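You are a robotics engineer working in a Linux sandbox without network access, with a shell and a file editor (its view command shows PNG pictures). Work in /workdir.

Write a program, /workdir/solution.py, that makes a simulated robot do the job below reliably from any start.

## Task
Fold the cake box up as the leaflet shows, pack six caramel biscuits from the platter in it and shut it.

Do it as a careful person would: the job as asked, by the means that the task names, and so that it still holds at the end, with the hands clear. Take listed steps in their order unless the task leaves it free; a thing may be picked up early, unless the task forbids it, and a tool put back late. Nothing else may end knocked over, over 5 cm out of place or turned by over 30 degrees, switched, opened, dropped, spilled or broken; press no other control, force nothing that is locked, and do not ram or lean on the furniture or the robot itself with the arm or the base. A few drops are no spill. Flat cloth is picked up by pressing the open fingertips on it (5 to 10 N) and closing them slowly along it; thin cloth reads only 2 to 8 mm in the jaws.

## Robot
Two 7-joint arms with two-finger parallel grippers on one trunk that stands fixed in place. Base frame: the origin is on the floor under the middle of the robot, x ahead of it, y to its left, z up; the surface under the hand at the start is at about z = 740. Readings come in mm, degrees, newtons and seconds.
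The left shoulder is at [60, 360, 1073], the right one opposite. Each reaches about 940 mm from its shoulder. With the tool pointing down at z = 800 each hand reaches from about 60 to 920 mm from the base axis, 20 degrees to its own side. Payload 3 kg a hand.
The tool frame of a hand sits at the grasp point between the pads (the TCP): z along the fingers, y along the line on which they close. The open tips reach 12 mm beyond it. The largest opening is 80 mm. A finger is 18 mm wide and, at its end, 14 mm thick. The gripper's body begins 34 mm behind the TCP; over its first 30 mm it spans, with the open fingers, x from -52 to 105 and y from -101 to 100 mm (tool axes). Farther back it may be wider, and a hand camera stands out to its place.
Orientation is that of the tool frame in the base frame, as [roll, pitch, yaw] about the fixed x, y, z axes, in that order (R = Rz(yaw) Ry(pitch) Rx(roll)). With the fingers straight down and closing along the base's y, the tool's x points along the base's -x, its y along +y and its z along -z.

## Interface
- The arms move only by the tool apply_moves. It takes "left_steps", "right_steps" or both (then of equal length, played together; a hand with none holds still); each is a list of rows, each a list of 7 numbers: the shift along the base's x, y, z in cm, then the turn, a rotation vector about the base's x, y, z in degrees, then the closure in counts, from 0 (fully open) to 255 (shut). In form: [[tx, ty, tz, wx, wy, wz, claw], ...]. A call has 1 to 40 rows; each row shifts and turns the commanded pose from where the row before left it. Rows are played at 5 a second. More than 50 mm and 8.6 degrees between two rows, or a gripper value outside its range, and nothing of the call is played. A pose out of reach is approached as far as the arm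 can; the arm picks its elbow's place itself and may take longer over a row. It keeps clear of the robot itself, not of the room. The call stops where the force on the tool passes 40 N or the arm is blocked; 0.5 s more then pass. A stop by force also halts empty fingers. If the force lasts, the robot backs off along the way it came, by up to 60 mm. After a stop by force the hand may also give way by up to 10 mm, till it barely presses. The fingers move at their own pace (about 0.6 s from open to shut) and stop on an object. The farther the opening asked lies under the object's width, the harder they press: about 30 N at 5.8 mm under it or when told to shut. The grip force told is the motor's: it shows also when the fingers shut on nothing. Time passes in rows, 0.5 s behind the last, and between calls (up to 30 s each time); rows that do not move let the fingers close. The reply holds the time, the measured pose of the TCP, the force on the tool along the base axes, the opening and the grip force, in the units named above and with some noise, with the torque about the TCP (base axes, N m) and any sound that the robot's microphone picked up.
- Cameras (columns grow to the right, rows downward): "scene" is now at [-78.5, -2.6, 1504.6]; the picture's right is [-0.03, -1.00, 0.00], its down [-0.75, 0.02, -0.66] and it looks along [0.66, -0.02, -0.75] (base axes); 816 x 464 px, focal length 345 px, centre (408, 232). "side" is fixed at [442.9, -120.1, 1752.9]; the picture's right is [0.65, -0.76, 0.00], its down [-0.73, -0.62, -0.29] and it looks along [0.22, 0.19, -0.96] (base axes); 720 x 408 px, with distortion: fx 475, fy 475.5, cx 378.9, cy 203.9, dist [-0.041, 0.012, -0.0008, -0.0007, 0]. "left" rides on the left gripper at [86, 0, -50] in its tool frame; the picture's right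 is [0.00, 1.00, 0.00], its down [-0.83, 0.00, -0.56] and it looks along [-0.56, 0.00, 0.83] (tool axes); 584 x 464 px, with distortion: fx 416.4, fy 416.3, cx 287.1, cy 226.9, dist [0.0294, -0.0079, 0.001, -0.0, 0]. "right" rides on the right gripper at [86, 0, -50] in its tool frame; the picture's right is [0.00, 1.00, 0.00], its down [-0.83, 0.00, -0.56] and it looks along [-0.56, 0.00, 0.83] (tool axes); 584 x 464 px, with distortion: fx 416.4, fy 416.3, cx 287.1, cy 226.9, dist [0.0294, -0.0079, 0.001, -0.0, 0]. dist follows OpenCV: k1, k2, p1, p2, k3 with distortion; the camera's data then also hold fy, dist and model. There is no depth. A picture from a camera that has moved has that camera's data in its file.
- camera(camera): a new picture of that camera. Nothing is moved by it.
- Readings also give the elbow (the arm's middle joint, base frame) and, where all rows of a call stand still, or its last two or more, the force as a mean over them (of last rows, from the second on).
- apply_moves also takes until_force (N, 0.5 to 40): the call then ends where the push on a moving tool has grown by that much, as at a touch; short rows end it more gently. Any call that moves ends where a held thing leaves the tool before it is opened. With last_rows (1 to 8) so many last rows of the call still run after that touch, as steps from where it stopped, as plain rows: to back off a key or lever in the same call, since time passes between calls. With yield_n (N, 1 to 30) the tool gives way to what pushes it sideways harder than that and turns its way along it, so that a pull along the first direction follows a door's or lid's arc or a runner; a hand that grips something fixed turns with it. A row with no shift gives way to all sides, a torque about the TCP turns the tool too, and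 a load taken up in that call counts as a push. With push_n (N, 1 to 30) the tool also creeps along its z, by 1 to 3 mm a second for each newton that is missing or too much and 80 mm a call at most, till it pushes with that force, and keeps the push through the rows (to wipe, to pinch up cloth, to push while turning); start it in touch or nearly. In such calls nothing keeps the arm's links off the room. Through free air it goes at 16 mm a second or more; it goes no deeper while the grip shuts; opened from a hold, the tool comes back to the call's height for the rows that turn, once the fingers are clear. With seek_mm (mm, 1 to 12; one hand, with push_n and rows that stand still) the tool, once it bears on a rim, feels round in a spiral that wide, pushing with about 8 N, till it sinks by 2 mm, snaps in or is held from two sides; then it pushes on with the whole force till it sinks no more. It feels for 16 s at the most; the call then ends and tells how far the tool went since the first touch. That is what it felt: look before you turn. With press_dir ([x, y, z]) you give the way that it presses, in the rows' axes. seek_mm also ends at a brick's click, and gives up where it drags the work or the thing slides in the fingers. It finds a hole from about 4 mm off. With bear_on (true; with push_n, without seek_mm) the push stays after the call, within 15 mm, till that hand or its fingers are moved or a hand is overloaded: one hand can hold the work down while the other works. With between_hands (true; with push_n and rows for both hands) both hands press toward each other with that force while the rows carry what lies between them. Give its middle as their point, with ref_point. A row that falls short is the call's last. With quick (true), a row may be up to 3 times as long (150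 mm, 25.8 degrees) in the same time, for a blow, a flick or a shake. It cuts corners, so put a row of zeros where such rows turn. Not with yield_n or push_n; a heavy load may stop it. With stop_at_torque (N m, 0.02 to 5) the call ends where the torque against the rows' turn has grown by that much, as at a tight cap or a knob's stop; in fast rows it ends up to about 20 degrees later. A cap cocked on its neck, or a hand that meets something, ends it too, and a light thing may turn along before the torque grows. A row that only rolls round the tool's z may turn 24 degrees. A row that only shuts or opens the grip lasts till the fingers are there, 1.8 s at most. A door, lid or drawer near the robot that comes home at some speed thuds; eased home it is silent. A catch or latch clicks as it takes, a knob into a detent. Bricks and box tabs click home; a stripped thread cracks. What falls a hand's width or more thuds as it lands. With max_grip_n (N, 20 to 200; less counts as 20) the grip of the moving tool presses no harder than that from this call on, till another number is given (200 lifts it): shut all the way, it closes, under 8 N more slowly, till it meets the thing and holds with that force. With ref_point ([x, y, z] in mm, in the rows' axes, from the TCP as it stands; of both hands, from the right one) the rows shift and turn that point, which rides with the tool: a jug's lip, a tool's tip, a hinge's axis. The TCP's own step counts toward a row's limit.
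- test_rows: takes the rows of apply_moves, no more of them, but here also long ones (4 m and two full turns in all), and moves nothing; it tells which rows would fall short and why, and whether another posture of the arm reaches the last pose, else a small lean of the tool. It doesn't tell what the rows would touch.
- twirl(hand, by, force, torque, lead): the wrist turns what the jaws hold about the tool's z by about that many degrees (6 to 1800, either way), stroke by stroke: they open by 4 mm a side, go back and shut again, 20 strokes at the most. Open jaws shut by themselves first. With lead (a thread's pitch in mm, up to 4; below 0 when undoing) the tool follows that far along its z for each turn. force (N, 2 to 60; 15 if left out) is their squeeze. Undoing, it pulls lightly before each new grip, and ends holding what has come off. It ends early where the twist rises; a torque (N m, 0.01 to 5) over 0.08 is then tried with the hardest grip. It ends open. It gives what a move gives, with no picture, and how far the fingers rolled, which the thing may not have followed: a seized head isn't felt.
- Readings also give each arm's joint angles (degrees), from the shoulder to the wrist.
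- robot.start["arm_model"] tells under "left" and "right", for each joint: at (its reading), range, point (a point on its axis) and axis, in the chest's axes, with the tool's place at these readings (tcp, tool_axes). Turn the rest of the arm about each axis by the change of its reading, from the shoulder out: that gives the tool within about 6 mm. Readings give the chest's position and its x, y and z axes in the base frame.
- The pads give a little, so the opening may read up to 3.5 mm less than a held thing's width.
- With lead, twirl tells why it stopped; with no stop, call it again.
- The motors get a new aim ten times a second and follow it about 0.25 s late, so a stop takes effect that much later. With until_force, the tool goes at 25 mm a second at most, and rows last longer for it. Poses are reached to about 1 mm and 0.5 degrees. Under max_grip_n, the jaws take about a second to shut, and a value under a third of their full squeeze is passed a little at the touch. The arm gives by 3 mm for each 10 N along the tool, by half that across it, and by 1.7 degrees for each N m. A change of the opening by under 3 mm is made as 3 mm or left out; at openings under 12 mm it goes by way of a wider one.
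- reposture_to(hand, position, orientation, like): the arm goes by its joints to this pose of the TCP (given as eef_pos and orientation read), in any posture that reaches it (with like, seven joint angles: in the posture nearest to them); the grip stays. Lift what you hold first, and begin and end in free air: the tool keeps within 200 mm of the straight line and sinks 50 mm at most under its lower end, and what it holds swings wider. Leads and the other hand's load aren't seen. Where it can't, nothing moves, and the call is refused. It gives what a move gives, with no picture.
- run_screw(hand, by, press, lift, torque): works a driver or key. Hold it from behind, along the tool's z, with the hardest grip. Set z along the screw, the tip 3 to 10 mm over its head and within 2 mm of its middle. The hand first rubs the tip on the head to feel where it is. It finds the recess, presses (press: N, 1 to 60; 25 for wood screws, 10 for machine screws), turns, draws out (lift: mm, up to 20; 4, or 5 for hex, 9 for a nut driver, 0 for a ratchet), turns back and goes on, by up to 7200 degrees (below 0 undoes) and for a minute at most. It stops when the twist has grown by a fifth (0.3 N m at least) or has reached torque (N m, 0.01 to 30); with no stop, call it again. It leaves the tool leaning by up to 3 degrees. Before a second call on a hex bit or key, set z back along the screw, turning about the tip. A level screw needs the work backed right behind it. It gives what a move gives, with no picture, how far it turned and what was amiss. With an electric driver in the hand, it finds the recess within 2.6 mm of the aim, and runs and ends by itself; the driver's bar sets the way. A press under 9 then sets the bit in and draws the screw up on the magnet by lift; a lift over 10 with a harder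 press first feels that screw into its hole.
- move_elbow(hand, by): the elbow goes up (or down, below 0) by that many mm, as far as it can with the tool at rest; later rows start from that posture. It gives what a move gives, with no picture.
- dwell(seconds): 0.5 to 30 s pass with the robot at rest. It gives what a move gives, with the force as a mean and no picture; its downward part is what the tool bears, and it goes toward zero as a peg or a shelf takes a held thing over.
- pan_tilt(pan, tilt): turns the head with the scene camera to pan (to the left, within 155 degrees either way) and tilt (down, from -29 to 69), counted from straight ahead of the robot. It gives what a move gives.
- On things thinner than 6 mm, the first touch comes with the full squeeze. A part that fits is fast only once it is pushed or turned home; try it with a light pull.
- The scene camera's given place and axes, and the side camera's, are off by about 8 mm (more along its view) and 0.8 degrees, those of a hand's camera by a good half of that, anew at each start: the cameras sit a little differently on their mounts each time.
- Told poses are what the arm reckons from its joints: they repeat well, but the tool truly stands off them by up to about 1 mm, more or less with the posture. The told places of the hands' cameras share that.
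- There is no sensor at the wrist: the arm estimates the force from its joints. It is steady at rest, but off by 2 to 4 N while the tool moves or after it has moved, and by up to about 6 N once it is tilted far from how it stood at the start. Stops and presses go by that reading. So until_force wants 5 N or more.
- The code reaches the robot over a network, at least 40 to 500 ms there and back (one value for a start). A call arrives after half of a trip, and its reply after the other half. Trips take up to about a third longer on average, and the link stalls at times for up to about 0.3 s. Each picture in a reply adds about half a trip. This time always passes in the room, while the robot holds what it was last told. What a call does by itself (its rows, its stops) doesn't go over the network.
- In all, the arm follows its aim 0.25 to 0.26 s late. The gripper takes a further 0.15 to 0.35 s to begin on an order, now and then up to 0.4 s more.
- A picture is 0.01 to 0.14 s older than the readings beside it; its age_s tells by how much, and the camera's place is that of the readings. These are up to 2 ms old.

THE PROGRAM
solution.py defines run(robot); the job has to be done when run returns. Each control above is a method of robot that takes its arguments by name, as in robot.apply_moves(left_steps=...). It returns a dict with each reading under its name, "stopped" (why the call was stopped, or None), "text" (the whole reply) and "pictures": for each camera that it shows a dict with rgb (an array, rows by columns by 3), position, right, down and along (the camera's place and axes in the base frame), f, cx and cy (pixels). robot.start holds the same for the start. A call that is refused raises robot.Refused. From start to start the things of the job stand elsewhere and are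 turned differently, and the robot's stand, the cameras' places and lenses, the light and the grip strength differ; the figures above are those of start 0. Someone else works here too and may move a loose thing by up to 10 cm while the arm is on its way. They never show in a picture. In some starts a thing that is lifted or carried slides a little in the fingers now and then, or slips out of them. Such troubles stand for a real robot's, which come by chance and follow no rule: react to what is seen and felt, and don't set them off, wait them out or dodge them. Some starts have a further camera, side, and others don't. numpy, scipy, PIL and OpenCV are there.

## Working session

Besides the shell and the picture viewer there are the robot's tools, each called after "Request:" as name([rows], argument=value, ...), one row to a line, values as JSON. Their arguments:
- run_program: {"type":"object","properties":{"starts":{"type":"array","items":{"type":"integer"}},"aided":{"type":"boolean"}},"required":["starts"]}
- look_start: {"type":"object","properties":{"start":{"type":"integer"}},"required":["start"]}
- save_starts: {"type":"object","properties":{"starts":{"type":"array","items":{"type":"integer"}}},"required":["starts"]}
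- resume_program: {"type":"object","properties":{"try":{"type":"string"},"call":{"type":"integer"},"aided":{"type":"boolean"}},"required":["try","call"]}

Start 0 reads:
time: 0.0
left_eef_pos: [664.2, 213.8, 1046.7]
left_orientation: [-180.0, 0.0, -180.0]
left_contact_force: [0.0, 0.0, 0.0]
left_ft_torque: [0.0, 0.0, 0.0]
left_width: 79.9
left_gripper_force: 0.0
left_joint angles: [9.1, 13.8, 4.9, 104.0, -1.3, 62.2, 14.4]
left_elbow: [211.9, 327.9, 1360.0]
right_eef_pos: [470.8, -225.2, 1054.8]
right_orientation: [-180.0, 0.0, 179.9]
right_contact_force: [0.0, 0.0, 0.0]
right_ft_torque: [0.0, 0.0, 0.0]
right_width: 79.9
right_gripper_force: 0.1
right_joint angles: [10.4, -19.0, 7.4, 141.3, 2.8, 57.5, 16.0]
right_elbow: [32.9, -354.2, 1398.0]
chest position: [0.1, -0.0, 1073.1]
chest axes: [[1.0, -0.0002, 0.0], [0.0002, 1.0, 0.0], [0.0, 0.0, 1.0]]
head pan, tilt: [-1.8, 48.3]
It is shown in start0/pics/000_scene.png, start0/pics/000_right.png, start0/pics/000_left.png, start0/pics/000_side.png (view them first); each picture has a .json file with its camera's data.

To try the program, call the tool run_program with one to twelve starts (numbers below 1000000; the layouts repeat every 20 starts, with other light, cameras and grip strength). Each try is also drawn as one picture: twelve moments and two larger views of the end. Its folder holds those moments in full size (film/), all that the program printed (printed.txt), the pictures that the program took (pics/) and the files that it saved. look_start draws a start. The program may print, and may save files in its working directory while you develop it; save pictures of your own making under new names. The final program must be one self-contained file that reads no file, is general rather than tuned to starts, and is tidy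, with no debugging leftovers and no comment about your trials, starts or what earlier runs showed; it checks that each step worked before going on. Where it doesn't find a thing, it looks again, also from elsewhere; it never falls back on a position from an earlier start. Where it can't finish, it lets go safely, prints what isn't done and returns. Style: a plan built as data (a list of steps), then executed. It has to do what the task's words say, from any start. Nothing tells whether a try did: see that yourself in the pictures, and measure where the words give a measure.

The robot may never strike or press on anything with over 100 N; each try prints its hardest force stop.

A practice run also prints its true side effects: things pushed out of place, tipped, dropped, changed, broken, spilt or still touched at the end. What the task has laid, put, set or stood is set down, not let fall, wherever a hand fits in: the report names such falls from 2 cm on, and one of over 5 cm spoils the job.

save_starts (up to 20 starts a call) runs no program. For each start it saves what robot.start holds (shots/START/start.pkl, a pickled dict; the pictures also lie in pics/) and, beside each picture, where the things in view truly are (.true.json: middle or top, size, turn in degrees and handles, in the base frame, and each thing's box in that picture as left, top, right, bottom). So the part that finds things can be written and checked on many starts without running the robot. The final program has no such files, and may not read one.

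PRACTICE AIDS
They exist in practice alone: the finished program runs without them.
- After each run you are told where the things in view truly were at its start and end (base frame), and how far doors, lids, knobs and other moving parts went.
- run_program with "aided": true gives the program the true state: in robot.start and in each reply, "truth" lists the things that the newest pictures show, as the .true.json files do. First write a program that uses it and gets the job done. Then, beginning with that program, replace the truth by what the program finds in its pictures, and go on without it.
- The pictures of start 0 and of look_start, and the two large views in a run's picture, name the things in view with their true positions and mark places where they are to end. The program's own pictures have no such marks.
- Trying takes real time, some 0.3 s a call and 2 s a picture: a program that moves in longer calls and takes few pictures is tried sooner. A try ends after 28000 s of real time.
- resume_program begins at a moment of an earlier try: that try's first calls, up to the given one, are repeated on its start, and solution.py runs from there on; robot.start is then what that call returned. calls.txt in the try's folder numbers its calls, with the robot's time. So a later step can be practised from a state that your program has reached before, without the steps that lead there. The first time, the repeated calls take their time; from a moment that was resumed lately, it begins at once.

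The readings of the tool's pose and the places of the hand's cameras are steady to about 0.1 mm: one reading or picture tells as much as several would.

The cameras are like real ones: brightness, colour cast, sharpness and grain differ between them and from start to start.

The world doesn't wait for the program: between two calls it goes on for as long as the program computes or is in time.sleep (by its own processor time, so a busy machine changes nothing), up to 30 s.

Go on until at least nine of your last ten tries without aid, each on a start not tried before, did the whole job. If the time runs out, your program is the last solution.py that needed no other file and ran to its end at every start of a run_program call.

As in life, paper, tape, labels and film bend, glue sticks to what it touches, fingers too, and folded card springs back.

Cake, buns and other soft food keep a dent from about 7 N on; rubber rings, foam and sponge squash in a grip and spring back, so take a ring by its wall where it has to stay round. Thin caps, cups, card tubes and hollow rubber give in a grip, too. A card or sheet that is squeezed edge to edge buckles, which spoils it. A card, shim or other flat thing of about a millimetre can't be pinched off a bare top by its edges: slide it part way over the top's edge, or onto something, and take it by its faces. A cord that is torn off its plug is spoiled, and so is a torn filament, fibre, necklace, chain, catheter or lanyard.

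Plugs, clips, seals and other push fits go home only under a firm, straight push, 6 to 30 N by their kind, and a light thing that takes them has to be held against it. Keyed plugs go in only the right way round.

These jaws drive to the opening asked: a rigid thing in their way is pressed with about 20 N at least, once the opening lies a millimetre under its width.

```bash
cd /workdir; ls -laR . | head -100; cat start0/pics/*.json; nproc; free -g; python3 -c "import numpy, scipy, cv2, PIL; print(numpy.__version__, scipy.__version__, cv2.__version__, PIL.__version__)"; python3 --version
```

```text
.:
total 16
drwxr-xr-x  4 agent agent 4096 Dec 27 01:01 .
drwxr-xr-x 22 root  root  4096 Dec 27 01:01 ..
drwxr-xr-x  2 agent agent 4096 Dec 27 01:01 pics
drwxr-xr-x  3 agent agent 4096 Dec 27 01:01 start0

./pics:
total 8
drwxr-xr-x 2 agent agent 4096 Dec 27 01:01 .
drwxr-xr-x 4 agent agent 4096 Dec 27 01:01 ..

./start0:
total 12
drwxr-xr-x 3 agent agent 4096 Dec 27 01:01 .
drwxr-xr-x 4 agent agent 4096 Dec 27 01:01 ..
drwxr-xr-x 2 agent agent 4096 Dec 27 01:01 pics

./start0/pics:
total 1848
drwxr-xr-x 2 agent agent   4096 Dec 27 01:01 .
drwxr-xr-x 3 agent agent   4096 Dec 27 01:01 ..
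-rw-r--r-- 1 agent agent    268 Jan  1  1970 000_left.json
-rw-r--r-- 1 agent agent 403926 Jan  1  1970 000_left.png
-rw-r--r-- 1 agent agent    269 Jan  1  1970 000_right.json
-rw-r--r-- 1 agent agent 410038 Jan  1  1970 000_right.png
-rw-r--r-- 1 agent agent    195 Jan  1  1970 000_scene.json
-rw-r--r-- 1 agent agent 568319 Jan  1  1970 000_scene.png
-rw-r--r-- 1 agent agent    274 Jan  1  1970 000_side.json
-rw-r--r-- 1 agent agent 477766 Jan  1  1970 000_side.png
{"position": [578.5, 214.4, 1096.9], "right": [0.0009, 1.0, 0.0022], "down": [0.8263, -0.0019, 0.5631], "along": [0.5631, 0.0014, -0.8263], "f": 416.4, "cx": 287.1, "cy": 226.9, "fy": 416.3, "dist": [0.0294, -0.0079, 0.001, -0.0, 0], "model": "radial", "age_s": 0.041}{"position": [384.4, -225.1, 1105.4], "right": [0.0017, 1.0, 0.0022], "down": [0.8259, -0.0027, 0.5637], "along": [0.5637, 0.0007, -0.8259], "f": 416.4, "cx": 287.1, "cy": 226.9, "fy": 416.3, "dist": [0.0294, -0.0079, 0.001, -0.0, 0], "model": "radial", "age_s": 0.029}{"position": [-78.5, -2.6, 1504.6], "right": [-0.0314, -0.9995, 0.0], "down": [-0.7466, 0.0234, -0.6648], "along": [0.6645, -0.0209, -0.747], "f": 344.7, "cx": 408.0, "cy": 232.0, "age_s": 0.042}{"position": [442.9, -120.1, 1752.9], "right": [0.6512, -0.7589, 0.0], "down": [-0.7268, -0.6237, -0.2877], "along": [0.2183, 0.1873, -0.9577], "f": 475.0, "cx": 378.9, "cy": 203.9, "fy": 475.5, "dist": [-0.041, 0.012, -0.0008, -0.0007, 0], "model": "radial", "age_s": 0.03}2
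               total        used        free      shared  buff/cache   available
Mem:               3           0           3           0           0           3
Swap:              0           0           0
2.3.5 1.16.1 4.12.0 12.3.0
Python 3.13.15
```

View /workdir/start0/pics/000_scene.png

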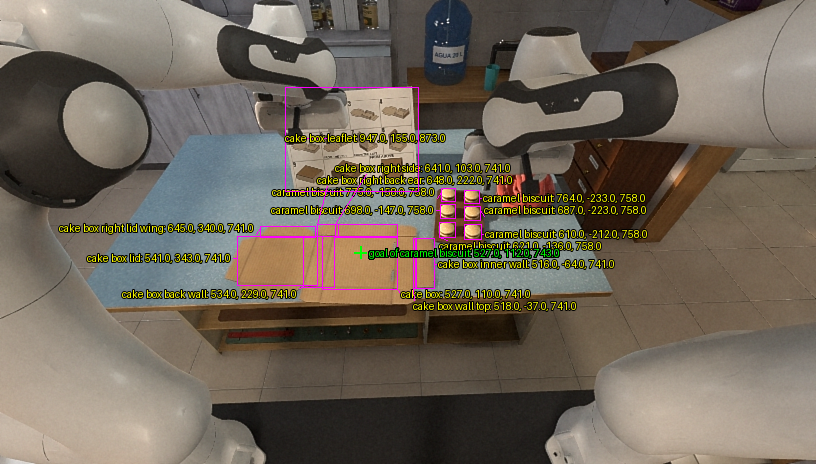

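View /workdir/start0/pics/000_right.png

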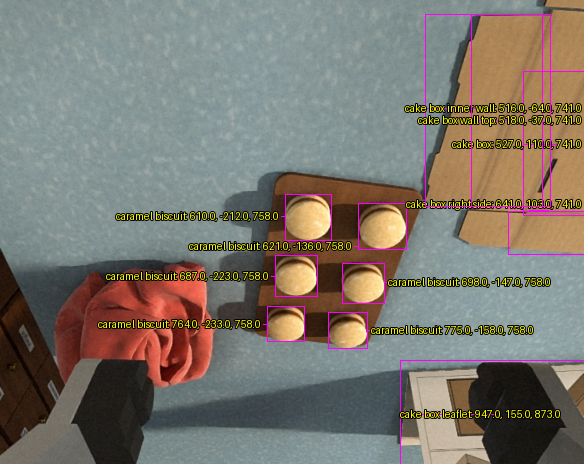

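View /workdir/start0/pics/000_left.png

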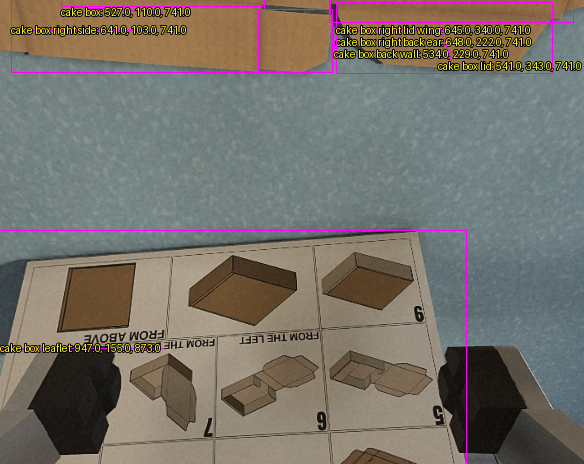

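View /workdir/start0/pics/000_side.png

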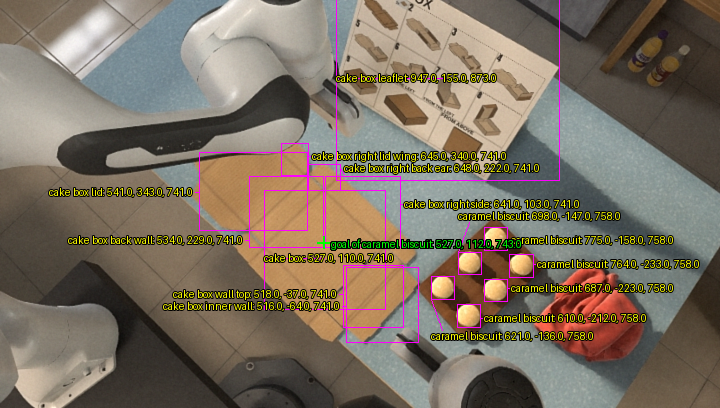

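Request:
save_starts(starts=[0,1,2,3,4,5,6,7,8,9,10,11,12,13,14,15,16,17,18,19])

```text
shots/0: start.pkl, pics/000_scene.true.json, pics/000_right.true.json, pics/000_left.true.json, pics/000_side.true.json
shots/1: start.pkl, pics/000_scene.true.json, pics/000_right.true.json, pics/000_left.true.json, pics/000_side.true.json
shots/2: start.pkl, pics/000_scene.true.json, pics/000_right.true.json, pics/000_left.true.json, pics/000_side.true.json
shots/3: start.pkl, pics/000_scene.true.json, pics/000_right.true.json, pics/000_left.true.json, pics/000_side.true.json
shots/4: start.pkl, pics/000_scene.true.json, pics/000_right.true.json, pics/000_left.true.json, pics/000_side.true.json
shots/5: start.pkl, pics/000_scene.true.json, pics/000_right.true.json, pics/000_left.true.json, pics/000_side.true.json
shots/6: start.pkl, pics/000_scene.true.json, pics/000_right.true.json, pics/000_left.true.json, pics/000_side.true.json
shots/7: start.pkl, pics/000_scene.true.json, pics/000_right.true.json, pics/000_left.true.json, pics/000_side.true.json
shots/8: start.pkl, pics/000_scene.true.json, pics/000_right.true.json, pics/000_left.true.json, pics/000_side.true.json
shots/9: start.pkl, pics/000_scene.true.json, pics/000_right.true.json, pics/000_left.true.json, pics/000_side.true.json
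shots/10: start.pkl, pics/000_scene.true.json, pics/000_right.true.json, pics/000_left.true.json, pics/000_side.true.json
shots/11: start.pkl, pics/000_scene.true.json, pics/000_right.true.json, pics/000_left.true.json, pics/000_side.true.json
shots/12: start.pkl, pics/000_scene.true.json, pics/000_right.true.json, pics/000_left.true.json, pics/000_side.true.json
shots/13: start.pkl, pics/000_scene.true.json, pics/000_right.true.json, pics/000_left.true.json, pics/000_side.true.json
shots/14: start.pkl, pics/000_scene.true.json, pics/000_right.true.json, pics/000_left.true.json, pics/000_side.true.json
shots/15: start.pkl, pics/000_scene.true.json, pics/000_right.true.json, pics/000_left.true.json, pics/000_side.true.json
shots/16: start.pkl, pics/000_scene.true.json, pics/000_right.true.json, pics/000_left.true.json, pics/000_side.true.json
shots/17: start.pkl, pics/000_scene.true.json, pics/000_right.true.json, pics/000_left.true.json, pics/000_side.true.json
shots/18: start.pkl, pics/000_scene.true.json, pics/000_right.true.json, pics/000_left.true.json, pics/000_side.true.json
shots/19: start.pkl, pics/000_scene.true.json, pics/000_right.true.json, pics/000_left.true.json, pics/000_side.true.json
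```

```bash
cd /workdir; ls shots/0 shots/0/pics; cat shots/0/pics/000_scene.true.json; echo; python3 -c "
import pickle
s=pickle.load(open('shots/0/start.pkl','rb'))
for k,v in s.items():
    if k=='pictures':
        for c,p in v.items(): print(c,{a:(b if a!='rgb' else b.shape) for a,b in p.items()})
    else: print(k,':',v)
"
```

```text
shots/0:
pics
start.pkl

shots/0/pics:
000_left.json
000_left.png
000_left.true.json
000_right.json
000_right.png
000_right.true.json
000_scene.json
000_scene.png
000_scene.true.json
000_side.json
000_side.png
000_side.true.json
{"time_s": 0.0, "things": [{"name": "cake box", "centre": [527.0, 110.0, 741.0], "size": [179.0, 189.0, 3.0], "yaw": -3.0, "tilt": 0, "foot_top_z": [740.0, 743.0], "box": [322, 236, 397, 289]}, {"name": "caramel biscuit", "centre": [764.0, -233.0, 758.0], "size": [45.0, 44.0, 20.0], "yaw": 82.0, "tilt": 0, "foot_top_z": [748.0, 768.0], "box": [464, 190, 479, 203]}, {"name": "cake box inside", "top": [527.0, 112.0, 743.0], "size": [152.0, 152.0], "yaw": -3.0}, {"name": "caramel biscuit", "centre": [775.0, -158.0, 758.0], "size": [45.0, 44.0, 20.0], "yaw": 122.0, "tilt": 0, "foot_top_z": [748.0, 768.0], "box": [441, 188, 455, 201]}, {"name": "caramel biscuit", "centre": [687.0, -223.0, 758.0], "size": [45.0, 44.0, 20.0], "yaw": 162.0, "tilt": 0, "foot_top_z": [748.0, 768.0], "box": [464, 206, 480, 220]}, {"name": "caramel biscuit", "centre": [698.0, -147.0, 758.0], "size": [45.0, 44.0, 20.0], "yaw": -158.0, "tilt": 0, "foot_top_z": [748.0, 768.0], "box": [440, 204, 455, 218]}, {"name": "caramel biscuit", "centre": [610.0, -212.0, 758.0], "size": [45.0, 44.0, 20.0], "yaw": -118.0, "tilt": 0, "foot_top_z": [748.0, 768.0], "box": [464, 224, 481, 239]}, {"name": "caramel biscuit", "centre": [621.0, -136.0, 758.0],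 "size": [45.0, 44.0, 20.0], "yaw": -78.0, "tilt": 0, "foot_top_z": [748.0, 768.0], "box": [439, 222, 455, 237]}, {"name": "cake box right back ear", "centre": [648.0, 222.0, 741.0], "handles": [[645.0, 243.0, 741.0]], "moves": "turns", "axis": [1.0, -0.06, 0.0], "pivot": [647.0, 194.0, 741.0], "now": 0.0, "shut_open": [90.0, 0.0], "box": [317, 224, 338, 236]}, {"name": "cake box right side", "centre": [641.0, 103.0, 741.0], "moves": "turns", "axis": [-0.06, -1.0, 0.0], "pivot": [616.0, 105.0, 741.0], "now": 0.0, "shut_open": [90.0, 0.0], "box": [335, 224, 397, 237]}, {"name": "cake box right lid wing", "centre": [645.0, 340.0, 741.0], "handles": [[660.0, 350.0, 741.0]], "moves": "turns", "axis": [-0.06, -1.0, 0.0], "pivot": [626.0, 338.0, 741.0], "now": 0.0, "shut_open": [90.0, 0.0], "box": [260, 226, 315, 237]}, {"name": "cake box back wall", "centre": [534.0, 229.0, 741.0], "moves": "turns", "axis": [1.0, -0.06, 0.0], "pivot": [532.0, 205.0, 741.0], "now": -0.0, "shut_open": [90.0, 0.0], "box": [303, 236, 334, 287]}, {"name": "cake box lid", "centre": [541.0, 343.0, 741.0], "moves": "turns", "axis": [1.0, -0.06, 0.0], "pivot": [535.0, 254.0, 741.0], "now": 0.0, "shut_open": [90.0, 0.0], "box": [237, 236, 317, 285]}, {"name": "cake box inner wall", "centre": [516.0, -64.0, 741.0], "handles": [[515.0, -80.0, 741.0]], "moves": "turns", "axis": [-1.0, 0.06, 0.0], "pivot": [517.0, -40.0, 741.0], "now": 0.0, "shut_open": [90.0, 0.0], "box": [415, 238, 434, 288]}, {"name": "cake box leaflet", "centre": [947.0, 155.0, 873.0], "size": [420.0, 193.0, 265.0], "yaw": -84.0, "tilt": 0, "foot_top_z": [740.0, 1005.0], "box": [285, 87, 418, 191]}, {"name": "cake box wall top", "centre": [518.0, -37.0, 741.0], "moves": "turns", "axis": [-1.0, 0.06, 0.0], "pivot": [518.0, -33.0, 741.0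], "now": -0.0, "shut_open": [90.0, 0.0], "box": [413, 238, 416, 288]}]}
stopped : None
text : time: 0.0
left_eef_pos: [664.2, 213.8, 1046.7]
left_orientation: [-180.0, 0.0, -180.0]
left_contact_force: [0.0, 0.0, 0.0]
left_ft_torque: [0.0, 0.0, 0.0]
left_width: 79.9
left_gripper_force: 0.0
left_joint angles: [9.1, 13.8, 4.9, 104.0, -1.3, 62.2, 14.4]
left_elbow: [211.9, 327.9, 1360.0]
right_eef_pos: [470.8, -225.2, 1054.8]
right_orientation: [-180.0, 0.0, 179.9]
right_contact_force: [0.0, 0.0, 0.0]
right_ft_torque: [0.0, 0.0, 0.0]
right_width: 79.9
right_gripper_force: 0.1
right_joint angles: [10.4, -19.0, 7.4, 141.3, 2.8, 57.5, 16.0]
right_elbow: [32.9, -354.2, 1398.0]
chest position: [0.1, -0.0, 1073.1]
chest axes: [[1.0, -0.0002, 0.0], [0.0002, 1.0, 0.0], [0.0, 0.0, 1.0]]
head pan, tilt: [-1.8, 48.3]
time : 0.0
left_eef_pos : [664.2, 213.8, 1046.7]
left_orientation : [-180.0, 0.0, -180.0]
left_contact_force : [0.0, 0.0, 0.0]
left_ft_torque : [0.0, 0.0, 0.0]
left_width : 79.9
left_gripper_force : 0.0
left_joint angles : [9.1, 13.8, 4.9, 104.0, -1.3, 62.2, 14.4]
left_elbow : [211.9, 327.9, 1360.0]
right_eef_pos : [470.8, -225.2, 1054.8]
right_orientation : [-180.0, 0.0, 179.9]
right_contact_force : [0.0, 0.0, 0.0]
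right_ft_torque : [0.0, 0.0, 0.0]
right_width : 79.9
right_gripper_force : 0.1
right_joint angles : [10.4, -19.0, 7.4, 141.3, 2.8, 57.5, 16.0]
right_elbow : [32.9, -354.2, 1398.0]
chest position : [0.1, -0.0, 1073.1]
chest axes : [[1.0, -0.0002, 0.0], [0.0002, 1.0, 0.0], [0.0, 0.0, 1.0]]
head pan, tilt : [-1.8, 48.3]
scene {'position': array([ -78.5,   -2.6, 1504.6]), 'right': array([-0.0314, -0.9995,  0.    ]), 'down': array([-0.7466,  0.0234, -0.6648]), 'along': array([ 0.6645, -0.0209, -0.747 ]), 'f': 344.7, 'cx': 408.0, 'cy': 232.0, 'age_s': 0.042, 'rgb': (464, 816, 3)}
right {'position': array([ 384.4, -225.1, 1105.4]), 'right': array([0.0017, 1.    , 0.0022]), 'down': array([ 0.8259, -0.0027,  0.5637]), 'along': array([ 5.637e-01,  7.000e-04, -8.259e-01]), 'f': 416.4, 'cx': 287.1, 'cy': 226.9, 'fy': 416.3, 'dist': array([ 0.0294, -0.0079,  0.001 , -0.    ,  0.    ]), 'model': 'radial', 'age_s': 0.029, 'rgb': (464, 584, 3)}
left {'position': array([ 578.5,  214.4, 1096.9]), 'right': array([9.0e-04, 1.0e+00, 2.2e-03]), 'down': array([ 0.8263, -0.0019,  0.5631]), 'along': array([ 0.5631,  0.0014, -0.8263]), 'f': 416.4, 'cx': 287.1, 'cy': 226.9, 'fy': 416.3, 'dist': array([ 0.0294, -0.0079,  0.001 , -0.    ,  0.    ]), 'model': 'radial', 'age_s': 0.041, 'rgb': (464, 584, 3)}
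side {'position': array([ 442.9, -120.1, 1752.9]), 'right': array([ 0.6512, -0.7589,  0.    ]), 'down': array([-0.7268, -0.6237, -0.2877]), 'along': array([ 0.2183,  0.1873, -0.9577]), 'f': 475.0, 'cx': 378.9, 'cy': 203.9, 'fy': 475.5, 'dist': array([-0.041 ,  0.012 , -0.0008, -0.0007,  0.    ]), 'model': 'radial', 'age_s': 0.03, 'rgb': (408, 720, 3)}
arm_model : {'left': {'at': [9.11, 13.84, 4.87, 104.04, -1.32, 62.18, 14.43], 'range': [[-164.0, 164.0], [-99.0, 99.0], [-164.0, 164.0], [6.0, 174.0], [-164.0, 164.0], [-33.0, 179.0], [-209.0, 119.0]], 'point': [[60.0, 360.0, 0.0], [60.0, 360.0, 0.0], [134.7, 348.0, 306.8], [212.4, 328.5, 287.2], [579.0, 236.0, 180.8], [579.0, 236.0, 180.8], [664.2, 214.0, 73.8]], 'axis': [[0.0, 0.0, -1.0], [0.1582, 0.9874, 0.0], [-0.2363, 0.0379, -0.971], [0.2391, 0.9708, -0.0203], [-0.8564, 0.2207, 0.4668], [0.2496, 0.9684, 0.0], [0.0002, -0.0001, 1.0]], 'slides': [False, False, False, False, False, False, False], 'tcp': [664.1, 214.0, -26.2], 'tool_axes': [[-1.0, 0.0004, 0.0002], [0.0004, 1.0, 0.0001], [-0.0002, 0.0001, -1.0]]}, 'right': {'at': [10.43, -18.98, 7.42, 141.33, 2.84, 57.5, 15.98], 'range': [[-164.0, 164.0], [-99.0, 99.0], [-164.0, 164.0], [6.0, 174.0], [-164.0, 164.0], [-33.0, 179.0], [-209.0, 119.0]], 'point': [[60.0, -360.0, 0.0], [60.0, -360.0, 0.0], [-41.1, -378.6, 298.8], [33.1, -354.1, 325.4], [386.0, -249.1, 188.8], [386.0, -249.1, 188.8], [470.7, -225.0, 81.9]], 'axis': [[0.0, 0.0, 1.0], [-0.181, 0.9835, 0.0], [-0.3199, -0.0589, 0.9456], [-0.2997, 0.9531, -0.042], [0.8113, 0.2315, -0.5368], [-0.2745, 0.9616, -0.0002], [0.0007, 0.0, -1.0]], 'slides': [False, False, False, False, False, False, False], 'tcp': [470.8, -225.0, -18.1], 'tool_axes': [[-1.0, 0.0009, -0.0007], [0.0009, 1.0, 0.0], [0.0007, 0.0, -1.0]]}}
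```

```bash
cd /workdir; mkdir -p v; python3 -c "
from PIL import Image
for name,idx in (('a',range(0,6)),('b',range(6,12)),('c',range(12,20))):
    idx=list(idx)
    W,H=816,464
    im=Image.new('RGB',(W*2,H*((len(idx)+1)//2)))
    for k,i in enumerate(idx):
        im.paste(Image.open(f'shots/{i}/pics/000_scene.png'),((k%2)*W,(k//2)*H))
    im.save(f'v/scenes_{name}.png')
"
python3 - <<'E'
import json,pickle,glob
for i in range(20):
    s=pickle.load(open(f'/workdir/shots/{i}/start.pkl','rb'))
    T={}
    for f in glob.glob(f'/workdir/shots/{i}/pics/*.true.json'):
        for t in json.load(open(f))['things']:
            T[(t['name'],tuple(t.get('centre',t.get('top'))))]=t
    print('---',i,s['left_eef_pos'],s['right_eef_pos'],s['chest position'],s['head pan, tilt'], {c:(p['rgb'].shape[:2],p['f']) for c,p in s['pictures'].items()})
    for (n,c),t in T.items():
        if n in('cake box','cake box leaflet','cake box inside') or not n.startswith('ca'): print('  ',n,c,t.get('size'),t.get('yaw'))
    print('   bisc',[c for (n,c) in T if 'bisc' in n], set(tuple(t['size']) for (n,c),t in T.items() if 'bisc' in n))
    print('   names',sorted(set(n for n,c in T)))
E
```

```text
--- 0 [664.2, 213.8, 1046.7] [470.8, -225.2, 1054.8] [0.1, -0.0, 1073.1] [-1.8, 48.3] {'scene': ((464, 816), 344.7), 'right': ((464, 584), 416.4), 'left': ((464, 584), 416.4), 'side': ((408, 720), 475.0)}
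   cake box (527.0, 110.0, 741.0) [179.0, 189.0, 3.0] -3.0
   cake box inside (527.0, 112.0, 743.0) [152.0, 152.0] -3.0
   cake box leaflet (947.0, 155.0, 873.0) [420.0, 193.0, 265.0] -84.0
   bisc [(764.0, -233.0, 758.0), (775.0, -158.0, 758.0), (687.0, -223.0, 758.0), (698.0, -147.0, 758.0), (610.0, -212.0, 758.0), (621.0, -136.0, 758.0)] {(45.0, 44.0, 20.0)}
   names ['cake box', 'cake box back wall', 'cake box inner wall', 'cake box inside', 'cake box leaflet', 'cake box lid', 'cake box right back ear', 'cake box right lid wing', 'cake box right side', 'cake box wall top', 'caramel biscuit']
--- 1 [494.0, 148.3, 1021.2] [459.4, -269.7, 1034.1] [0.1, -0.0, 1073.2] [6.7, 51.1] {'scene': ((464, 816), 312.0), 'right': ((464, 584), 416.4), 'left': ((464, 584), 416.4), 'side': ((408, 720), 415.5)}
   cake box (558.0, 197.0, 741.0) [179.0, 189.0, 3.0] -5.0
   cake box inside (558.0, 198.0, 743.0) [152.0, 152.0] -5.0
   bisc [(628.0, -84.0, 758.0), (552.0, -69.0, 758.0), (460.0, -128.0, 758.0), (613.0, -159.0, 758.0), (475.0, -53.0, 758.0), (536.0, -143.0, 758.0)] {(45.0, 44.0, 20.0)}
   names ['cake box', 'cake box back wall', 'cake box front wall', 'cake box inner wall', 'cake box inside', 'cake box left back ear', 'cake box left front ear', 'cake box left side', 'cake box right side', 'cake box wall top', 'caramel biscuit']
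--- 2 [620.5, 245.4, 1053.6] [513.6, -259.5, 1041.1] [0.1, 0.1, 1073.2] [6.7, 48.4] {'scene': ((464, 816), 284.6), 'right': ((464, 584), 416.4), 'left': ((464, 584), 416.4), 'side': ((408, 720), 413.3)}
   cake box (645.0, 196.0, 741.0) [179.0, 189.0, 3.0] -12.0
   cake box inside (646.0, 197.0, 743.0) [152.0, 152.0] -12.0
   platter (625.0, -122.0, 744.0) [146.0, 231.0, 8.0] 98.0
   bisc [(707.0, -149.0, 758.0), (619.0, -85.0, 758.0), (630.0, -160.0, 758.0), (553.0, -171.0, 758.0), (696.0, -74.0, 758.0), (542.0, -96.0, 758.0)] {(45.0, 44.0, 20.0)}
   names ['cake box', 'cake box back wall', 'cake box front wall', 'cake box inside', 'cake box left back ear', 'cake box left front ear', 'cake box left side', 'cake box right back ear', 'cake box right side', 'caramel biscuit', 'platter']
--- 3 [575.9, 133.9, 1076.8] [415.3, -328.9, 998.3] [-0.1, 0.1, 1072.9] [-7.5, 49.0] {'scene': ((464, 816), 350.8), 'right': ((464, 584), 416.4), 'left': ((464, 584), 416.4), 'side': ((408, 720), 422.6)}
   cake box (619.0, 153.0, 741.0) [179.0, 189.0, 3.0] 12.0
   cake box inside (618.0, 155.0, 743.0) [152.0, 152.0] 12.0
   platter (541.0, -261.0, 744.0) [146.0, 231.0, 8.0] 20.0
   bisc [(577.0, -248.0, 758.0), (550.0, -175.0, 758.0), (479.0, -201.0, 758.0), (603.0, -322.0, 758.0), (505.0, -274.0, 758.0), (531.0, -348.0, 758.0)] {(45.0, 44.0, 20.0)}
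   names ['cake box', 'cake box back wall', 'cake box front wall', 'cake box inside', 'cake box left back ear', 'cake box left front ear', 'cake box left side', 'cake box right side', 'cake box wall top', 'caramel biscuit', 'platter']
--- 4 [478.3, 225.1, 1072.8] [622.6, -207.2, 1002.2] [-0.1, -0.1, 1072.9] [3.5, 50.7] {'scene': ((464, 816), 280.0), 'right': ((464, 584), 416.4), 'left': ((464, 584), 416.4), 'side': ((408, 720), 377.2)}
   cake box (548.0, 227.0, 741.0) [179.0, 189.0, 3.0] 15.0
   cake box inside (548.0, 228.0, 743.0) [152.0, 152.0] 15.0
   platter (540.0, -124.0, 744.0) [146.0, 231.0, 8.0] -26.0
   red t-shirt (776.0, -307.0, 772.0) None None
   bisc [(472.0, -178.0, 758.0), (609.0, -71.0, 758.0), (506.0, -108.0, 758.0), (540.0, -38.0, 758.0), (575.0, -141.0, 758.0), (541.0, -211.0, 758.0)] {(45.0, 44.0, 20.0)}
   names ['cake box', 'cake box back wall', 'cake box front wall', 'cake box inner wall', 'cake box inside', 'cake box left back ear', 'cake box left front ear', 'cake box left side', 'caramel biscuit', 'platter', 'red t-shirt']
--- 5 [516.9, 99.5, 1053.0] [448.5, -331.6, 1032.2] [-0.0, -0.0, 1073.0] [4.3, 50.3] {'scene': ((464, 816), 352.6), 'right': ((464, 584), 416.4), 'left': ((464, 584), 416.4), 'side': ((408, 720), 349.9)}
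   cake box (629.0, 163.0, 741.0) [179.0, 189.0, 3.0] 26.0
   cake box inside (628.0, 165.0, 743.0) [152.0, 152.0] 26.0
   platter (546.0, -241.0, 744.0) [146.0, 231.0, 8.0] 85.0
   bisc [(627.0, -209.0, 758.0), (621.0, -285.0, 758.0), (465.0, -272.0, 758.0), (543.0, -279.0, 758.0), (471.0, -197.0, 758.0), (549.0, -203.0, 758.0)] {(45.0, 44.0, 20.0)}
   names ['cake box', 'cake box back wall', 'cake box front wall', 'cake box inner wall', 'cake box inside', 'cake box left back ear', 'cake box left front ear', 'cake box left side', 'cake box wall top', 'caramel biscuit', 'platter']
--- 6 [483.3, 42.2, 987.9] [501.6, -436.9, 1027.8] [0.1, -0.1, 1073.0] [-4.1, 47.3] {'scene': ((464, 816), 319.2), 'right': ((464, 584), 416.4), 'left': ((464, 584), 416.4), 'side': ((408, 720), 461.7)}
   cake box (574.0, 10.0, 741.0) [179.0, 189.0, 3.0] -28.0
   cake box inside (574.0, 11.0, 743.0) [152.0, 152.0] -28.0
   bisc [(700.0, -247.0, 758.0), (777.0, -324.0, 758.0), (622.0, -247.0, 758.0), (621.0, -323.0, 758.0), (778.0, -248.0, 758.0), (699.0, -323.0, 758.0)] {(45.0, 44.0, 20.0)}
   names ['cake box', 'cake box back wall', 'cake box front wall', 'cake box inner wall', 'cake box inside', 'cake box left back ear', 'cake box left front ear', 'cake box left side', 'cake box right side', 'cake box wall top', 'caramel biscuit']
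--- 7 [483.4, 43.1, 995.3] [466.9, -386.0, 1065.2] [0.1, 0.0, 1073.2] [-10.0, 47.5] {'scene': ((464, 816), 289.4), 'right': ((464, 584), 416.4), 'left': ((464, 584), 416.4), 'side': ((408, 720), 409.4)}
   cake box (587.0, 53.0, 741.0) [179.0, 189.0, 3.0] 21.0
   cake box inside (587.0, 55.0, 743.0) [152.0, 152.0] 21.0
   bisc [(753.0, -250.0, 758.0), (728.0, -179.0, 758.0), (680.0, -277.0, 758.0), (606.0, -303.0, 758.0), (581.0, -232.0, 758.0), (654.0, -205.0, 758.0)] {(45.0, 44.0, 20.0)}
   names ['cake box', 'cake box back wall', 'cake box front wall', 'cake box inside', 'cake box left back ear', 'cake box left front ear', 'cake box left lid wing', 'cake box left side', 'cake box right side', 'cake box wall top', 'caramel biscuit']
--- 8 [644.2, 220.2, 1044.6] [617.2, -281.2, 1005.6] [0.0, -0.0, 1073.0] [-3.4, 51.3] {'scene': ((464, 816), 312.5), 'right': ((464, 584), 416.4), 'left': ((464, 584), 416.4), 'side': ((408, 720), 490.6)}
   cake box (544.0, 237.0, 741.0) [179.0, 189.0, 3.0] -3.0
   cake box inside (544.0, 239.0, 743.0) [152.0, 152.0] -3.0
   red t-shirt (776.0, -307.0, 772.0) None None
   platter (547.0, -113.0, 744.0) [146.0, 231.0, 8.0] -150.0
   cake box leaflet (898.0, 194.0, 873.0) [420.0, 193.0, 265.0] -93.0
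   bisc [(475.0, -65.0, 758.0), (619.0, -161.0, 758.0), (580.0, -94.0, 758.0), (541.0, -26.0, 758.0), (514.0, -132.0, 758.0), (553.0, -200.0, 758.0)] {(45.0, 44.0, 20.0)}
   names ['cake box', 'cake box back wall', 'cake box front wall', 'cake box inside', 'cake box leaflet', 'cake box right back ear', 'cake box right front ear', 'cake box right side', 'caramel biscuit', 'platter', 'red t-shirt']
--- 9 [606.3, 206.5, 1042.6] [479.0, -209.8, 1004.6] [0.1, 0.1, 1073.0] [10.9, 50.3] {'scene': ((464, 816), 281.9), 'right': ((464, 584), 416.4), 'left': ((464, 584), 416.4), 'side': ((408, 720), 546.8)}
   cake box (569.0, 201.0, 741.0) [179.0, 189.0, 3.0] 7.0
   cake box inside (569.0, 203.0, 743.0) [152.0, 152.0] 7.0
   platter (592.0, -81.0, 744.0) [146.0, 231.0, 8.0] -92.0
   bisc [(669.0, -121.0, 758.0), (516.0, -40.0, 758.0), (672.0, -45.0, 758.0), (591.0, -118.0, 758.0), (594.0, -43.0, 758.0), (513.0, -116.0, 758.0)] {(45.0, 44.0, 20.0)}
   names ['cake box', 'cake box back wall', 'cake box front wall', 'cake box inside', 'cake box left side', 'cake box right back ear', 'cake box right front ear', 'cake box right side', 'cake box wall top', 'caramel biscuit', 'platter']
--- 10 [479.3, 75.8, 981.5] [485.1, -343.0, 1056.9] [-0.1, 0.0, 1072.9] [-5.2, 49.2] {'scene': ((464, 816), 323.9), 'right': ((464, 584), 416.4), 'left': ((464, 584), 416.4), 'side': ((408, 720), 468.9)}
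   cake box (550.0, 149.0, 741.0) [179.0, 189.0, 3.0] -21.0
   cake box inside (550.0, 151.0, 743.0) [152.0, 152.0] -21.0
   bisc [(594.0, -169.0, 758.0), (676.0, -241.0, 758.0), (598.0, -245.0, 758.0), (520.0, -250.0, 758.0), (672.0, -165.0, 758.0), (516.0, -174.0, 758.0)] {(45.0, 44.0, 20.0)}
   names ['cake box', 'cake box back wall', 'cake box front wall', 'cake box inner wall', 'cake box inside', 'cake box left front ear', 'cake box left side', 'cake box right front ear', 'cake box right side', 'cake box wall top', 'caramel biscuit']
--- 11 [591.8, 224.2, 1036.1] [482.4, -254.0, 1067.3] [-0.1, -0.0, 1073.1] [1.9, 49.8] {'scene': ((464, 816), 308.6), 'right': ((464, 584), 416.4), 'left': ((464, 584), 416.4), 'side': ((408, 720), 546.8)}
   cake box (553.0, 200.0, 741.0) [179.0, 189.0, 3.0] 15.0
   cake box inside (553.0, 202.0, 743.0) [152.0, 152.0] 15.0
   platter (556.0, -151.0, 744.0) [146.0, 231.0, 8.0] 152.0
   bisc [(522.0, -133.0, 758.0), (559.0, -64.0, 758.0), (626.0, -100.0, 758.0), (552.0, -237.0, 758.0), (589.0, -169.0, 758.0), (485.0, -202.0, 758.0)] {(45.0, 44.0, 20.0)}
   names ['cake box', 'cake box back wall', 'cake box front wall', 'cake box inside', 'cake box left side', 'cake box right back ear', 'cake box right front ear', 'cake box right side', 'cake box wall top', 'caramel biscuit', 'platter']
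--- 12 [530.9, 100.7, 1049.7] [531.0, -250.4, 1000.9] [-0.2, -0.1, 1072.9] [3.8, 51.4] {'scene': ((464, 816), 289.7), 'right': ((464, 584), 416.4), 'left': ((464, 584), 416.4), 'side': ((408, 720), 520.6)}
   cake box (528.0, 134.0, 741.0) [179.0, 189.0, 3.0] 6.0
   cake box inside (527.0, 136.0, 743.0) [152.0, 152.0] 6.0
   platter (540.0, -180.0, 744.0) [146.0, 231.0, 8.0] -79.0
   bisc [(470.0, -232.0, 758.0), (456.0, -157.0, 758.0), (533.0, -143.0, 758.0), (624.0, -203.0, 758.0), (609.0, -128.0, 758.0), (547.0, -217.0, 758.0)] {(45.0, 44.0, 20.0)}
   names ['cake box', 'cake box front wall', 'cake box inner wall', 'cake box inside', 'cake box left front ear', 'cake box left side', 'cake box right front ear', 'cake box right side', 'cake box wall top', 'caramel biscuit', 'platter']
--- 13 [529.3, 144.7, 1076.7] [478.7, -385.5, 992.5] [-0.2, 0.1, 1073.1] [0.6, 49.4] {'scene': ((464, 816), 348.2), 'right': ((464, 584), 416.4), 'left': ((464, 584), 416.4), 'side': ((408, 720), 412.0)}
   cake box (567.0, 158.0, 741.0) [179.0, 189.0, 3.0] -16.0
   cake box inside (567.0, 159.0, 743.0) [152.0, 152.0] -16.0
   platter (543.0, -191.0, 744.0) [146.0, 231.0, 8.0] 177.0
   bisc [(581.0, -193.0, 758.0), (509.0, -111.0, 758.0), (501.0, -267.0, 758.0), (585.0, -115.0, 758.0), (505.0, -189.0, 758.0), (577.0, -271.0, 758.0)] {(45.0, 44.0, 20.0)}
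   names ['cake box', 'cake box back wall', 'cake box front wall', 'cake box inner wall', 'cake box inside', 'cake box left front ear', 'cake box left side', 'cake box right side', 'cake box wall top', 'caramel biscuit', 'platter']
--- 14 [650.0, 176.6, 1072.3] [574.1, -390.6, 1074.2] [0.0, 0.1, 1072.8] [-5.0, 47.5] {'scene': ((464, 816), 284.0), 'right': ((464, 584), 416.4), 'left': ((464, 584), 416.4), 'side': ((408, 720), 506.3)}
   cake box (613.0, 144.0, 741.0) [179.0, 189.0, 3.0] -11.0
   cake box inside (613.0, 146.0, 743.0) [152.0, 152.0] -11.0
   red t-shirt (776.0, -407.0, 772.0) None None
   bisc [(730.0, -178.0, 758.0), (715.0, -252.0, 758.0), (639.0, -237.0, 758.0), (562.0, -223.0, 758.0), (577.0, -148.0, 758.0), (653.0, -163.0, 758.0)] {(45.0, 44.0, 20.0)}
   names ['cake box', 'cake box back wall', 'cake box front wall', 'cake box inside', 'cake box left back ear', 'cake box left side', 'cake box right back ear', 'cake box right front ear', 'cake box right side', 'caramel biscuit', 'red t-shirt']
--- 15 [671.1, 171.8, 1078.8] [489.9, -277.2, 1073.7] [0.1, 0.2, 1073.0] [5.6, 50.6] {'scene': ((464, 816), 351.7), 'right': ((464, 584), 416.4), 'left': ((464, 584), 416.4), 'side': ((408, 720), 356.7)}
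   cake box (552.0, 170.0, 741.0) [179.0, 189.0, 3.0] 6.0
   cake box inside (552.0, 171.0, 743.0) [152.0, 152.0] 6.0
   platter (581.0, -211.0, 744.0) [146.0, 231.0, 8.0] -110.0
   cake box leaflet (938.0, 119.0, 873.0) [420.0, 193.0, 265.0] -101.0
   bisc [(667.0, -202.0, 758.0), (494.0, -220.0, 758.0), (641.0, -273.0, 758.0), (520.0, -149.0, 758.0), (593.0, -175.0, 758.0), (568.0, -247.0, 758.0)] {(45.0, 44.0, 20.0)}
   names ['cake box', 'cake box back wall', 'cake box front wall', 'cake box inside', 'cake box leaflet', 'cake box right back ear', 'cake box right front ear', 'cake box right side', 'cake box wall top', 'caramel biscuit', 'platter']
--- 16 [578.8, 224.7, 1061.8] [553.5, -298.8, 1013.2] [-0.0, -0.1, 1073.0] [0.7, 49.4] {'scene': ((464, 816), 370.3), 'right': ((464, 584), 416.4), 'left': ((464, 584), 416.4), 'side': ((408, 720), 546.8)}
   cake box (558.0, 196.0, 741.0) [179.0, 189.0, 3.0] 19.0
   cake box inside (557.0, 198.0, 743.0) [152.0, 152.0] 19.0
   red t-shirt (776.0, -307.0, 772.0) None None
   platter (631.0, -96.0, 744.0) [146.0, 231.0, 8.0] 87.0
   bisc [(629.0, -134.0, 758.0), (555.0, -54.0, 758.0), (707.0, -138.0, 758.0), (551.0, -129.0, 758.0), (633.0, -58.0, 758.0), (711.0, -63.0, 758.0)] {(45.0, 44.0, 20.0)}
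   names ['cake box', 'cake box back wall', 'cake box front wall', 'cake box inside', 'cake box left side', 'cake box right back ear', 'cake box right front ear', 'cake box right side', 'caramel biscuit', 'platter', 'red t-shirt']
--- 17 [584.8, 270.5, 1011.6] [521.0, -254.8, 989.9] [0.0, -0.0, 1073.0] [2.0, 47.7] {'scene': ((464, 816), 285.8), 'right': ((464, 584), 416.4), 'left': ((464, 584), 416.4), 'side': ((408, 720), 546.8)}
   cake box (650.0, 203.0, 741.0) [179.0, 189.0, 3.0] 0.0
   cake box inside (650.0, 205.0, 743.0) [152.0, 152.0] 0.0
   platter (575.0, -118.0, 744.0) [146.0, 231.0, 8.0] -91.0
   bisc [(496.0, -154.0, 758.0), (574.0, -156.0, 758.0), (498.0, -78.0, 758.0), (654.0, -81.0, 758.0), (576.0, -80.0, 758.0), (652.0, -157.0, 758.0)] {(45.0, 44.0, 20.0)}
   names ['cake box', 'cake box back wall', 'cake box inside', 'cake box left back ear', 'cake box left lid wing', 'cake box left side', 'cake box lid', 'cake box right back ear', 'cake box right side', 'caramel biscuit', 'platter']
--- 18 [654.7, 18.5, 995.2] [411.5, -387.9, 1000.6] [0.1, -0.2, 1073.0] [-2.7, 48.5] {'scene': ((464, 816), 309.7), 'right': ((464, 584), 416.4), 'left': ((464, 584), 416.4), 'side': ((408, 720), 546.8)}
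   cake box (553.0, 56.0, 741.0) [179.0, 189.0, 3.0] 8.0
   cake box inside (553.0, 57.0, 743.0) [152.0, 152.0] 8.0
   cake box leaflet (872.0, 38.0, 873.0) [420.0, 193.0, 265.0] -90.0
   bisc [(710.0, -262.0, 758.0), (635.0, -239.0, 758.0), (763.0, -357.0, 758.0), (613.0, -312.0, 758.0), (785.0, -284.0, 758.0), (688.0, -334.0, 758.0)] {(45.0, 44.0, 20.0)}
   names ['cake box', 'cake box back wall', 'cake box front wall', 'cake box inner wall', 'cake box inside', 'cake box leaflet', 'cake box right back ear', 'cake box right front ear', 'cake box right side', 'cake box wall top', 'caramel biscuit']
--- 19 [664.4, 200.7, 1033.4] [502.9, -251.6, 1028.9] [0.1, 0.0, 1073.1] [7.9, 48.3] {'scene': ((464, 816), 358.9), 'right': ((464, 584), 416.4), 'left': ((464, 584), 416.4), 'side': ((408, 720), 418.1)}
   cake box (625.0, 242.0, 741.0) [179.0, 189.0, 3.0] 4.0
   cake box inside (625.0, 244.0, 743.0) [152.0, 152.0] 4.0
   cake box leaflet (929.0, 221.0, 873.0) [420.0, 193.0, 265.0] -85.0
   bisc [(679.0, -56.0, 758.0), (601.0, -66.0, 758.0), (689.0, -131.0, 758.0), (534.0, -152.0, 758.0), (524.0, -77.0, 758.0), (611.0, -142.0, 758.0)] {(45.0, 44.0, 20.0)}
   names ['cake box', 'cake box back wall', 'cake box front wall', 'cake box inner wall', 'cake box inside', 'cake box leaflet', 'cake box left side', 'cake box right front ear', 'cake box right side', 'cake box wall top', 'caramel biscuit']
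```

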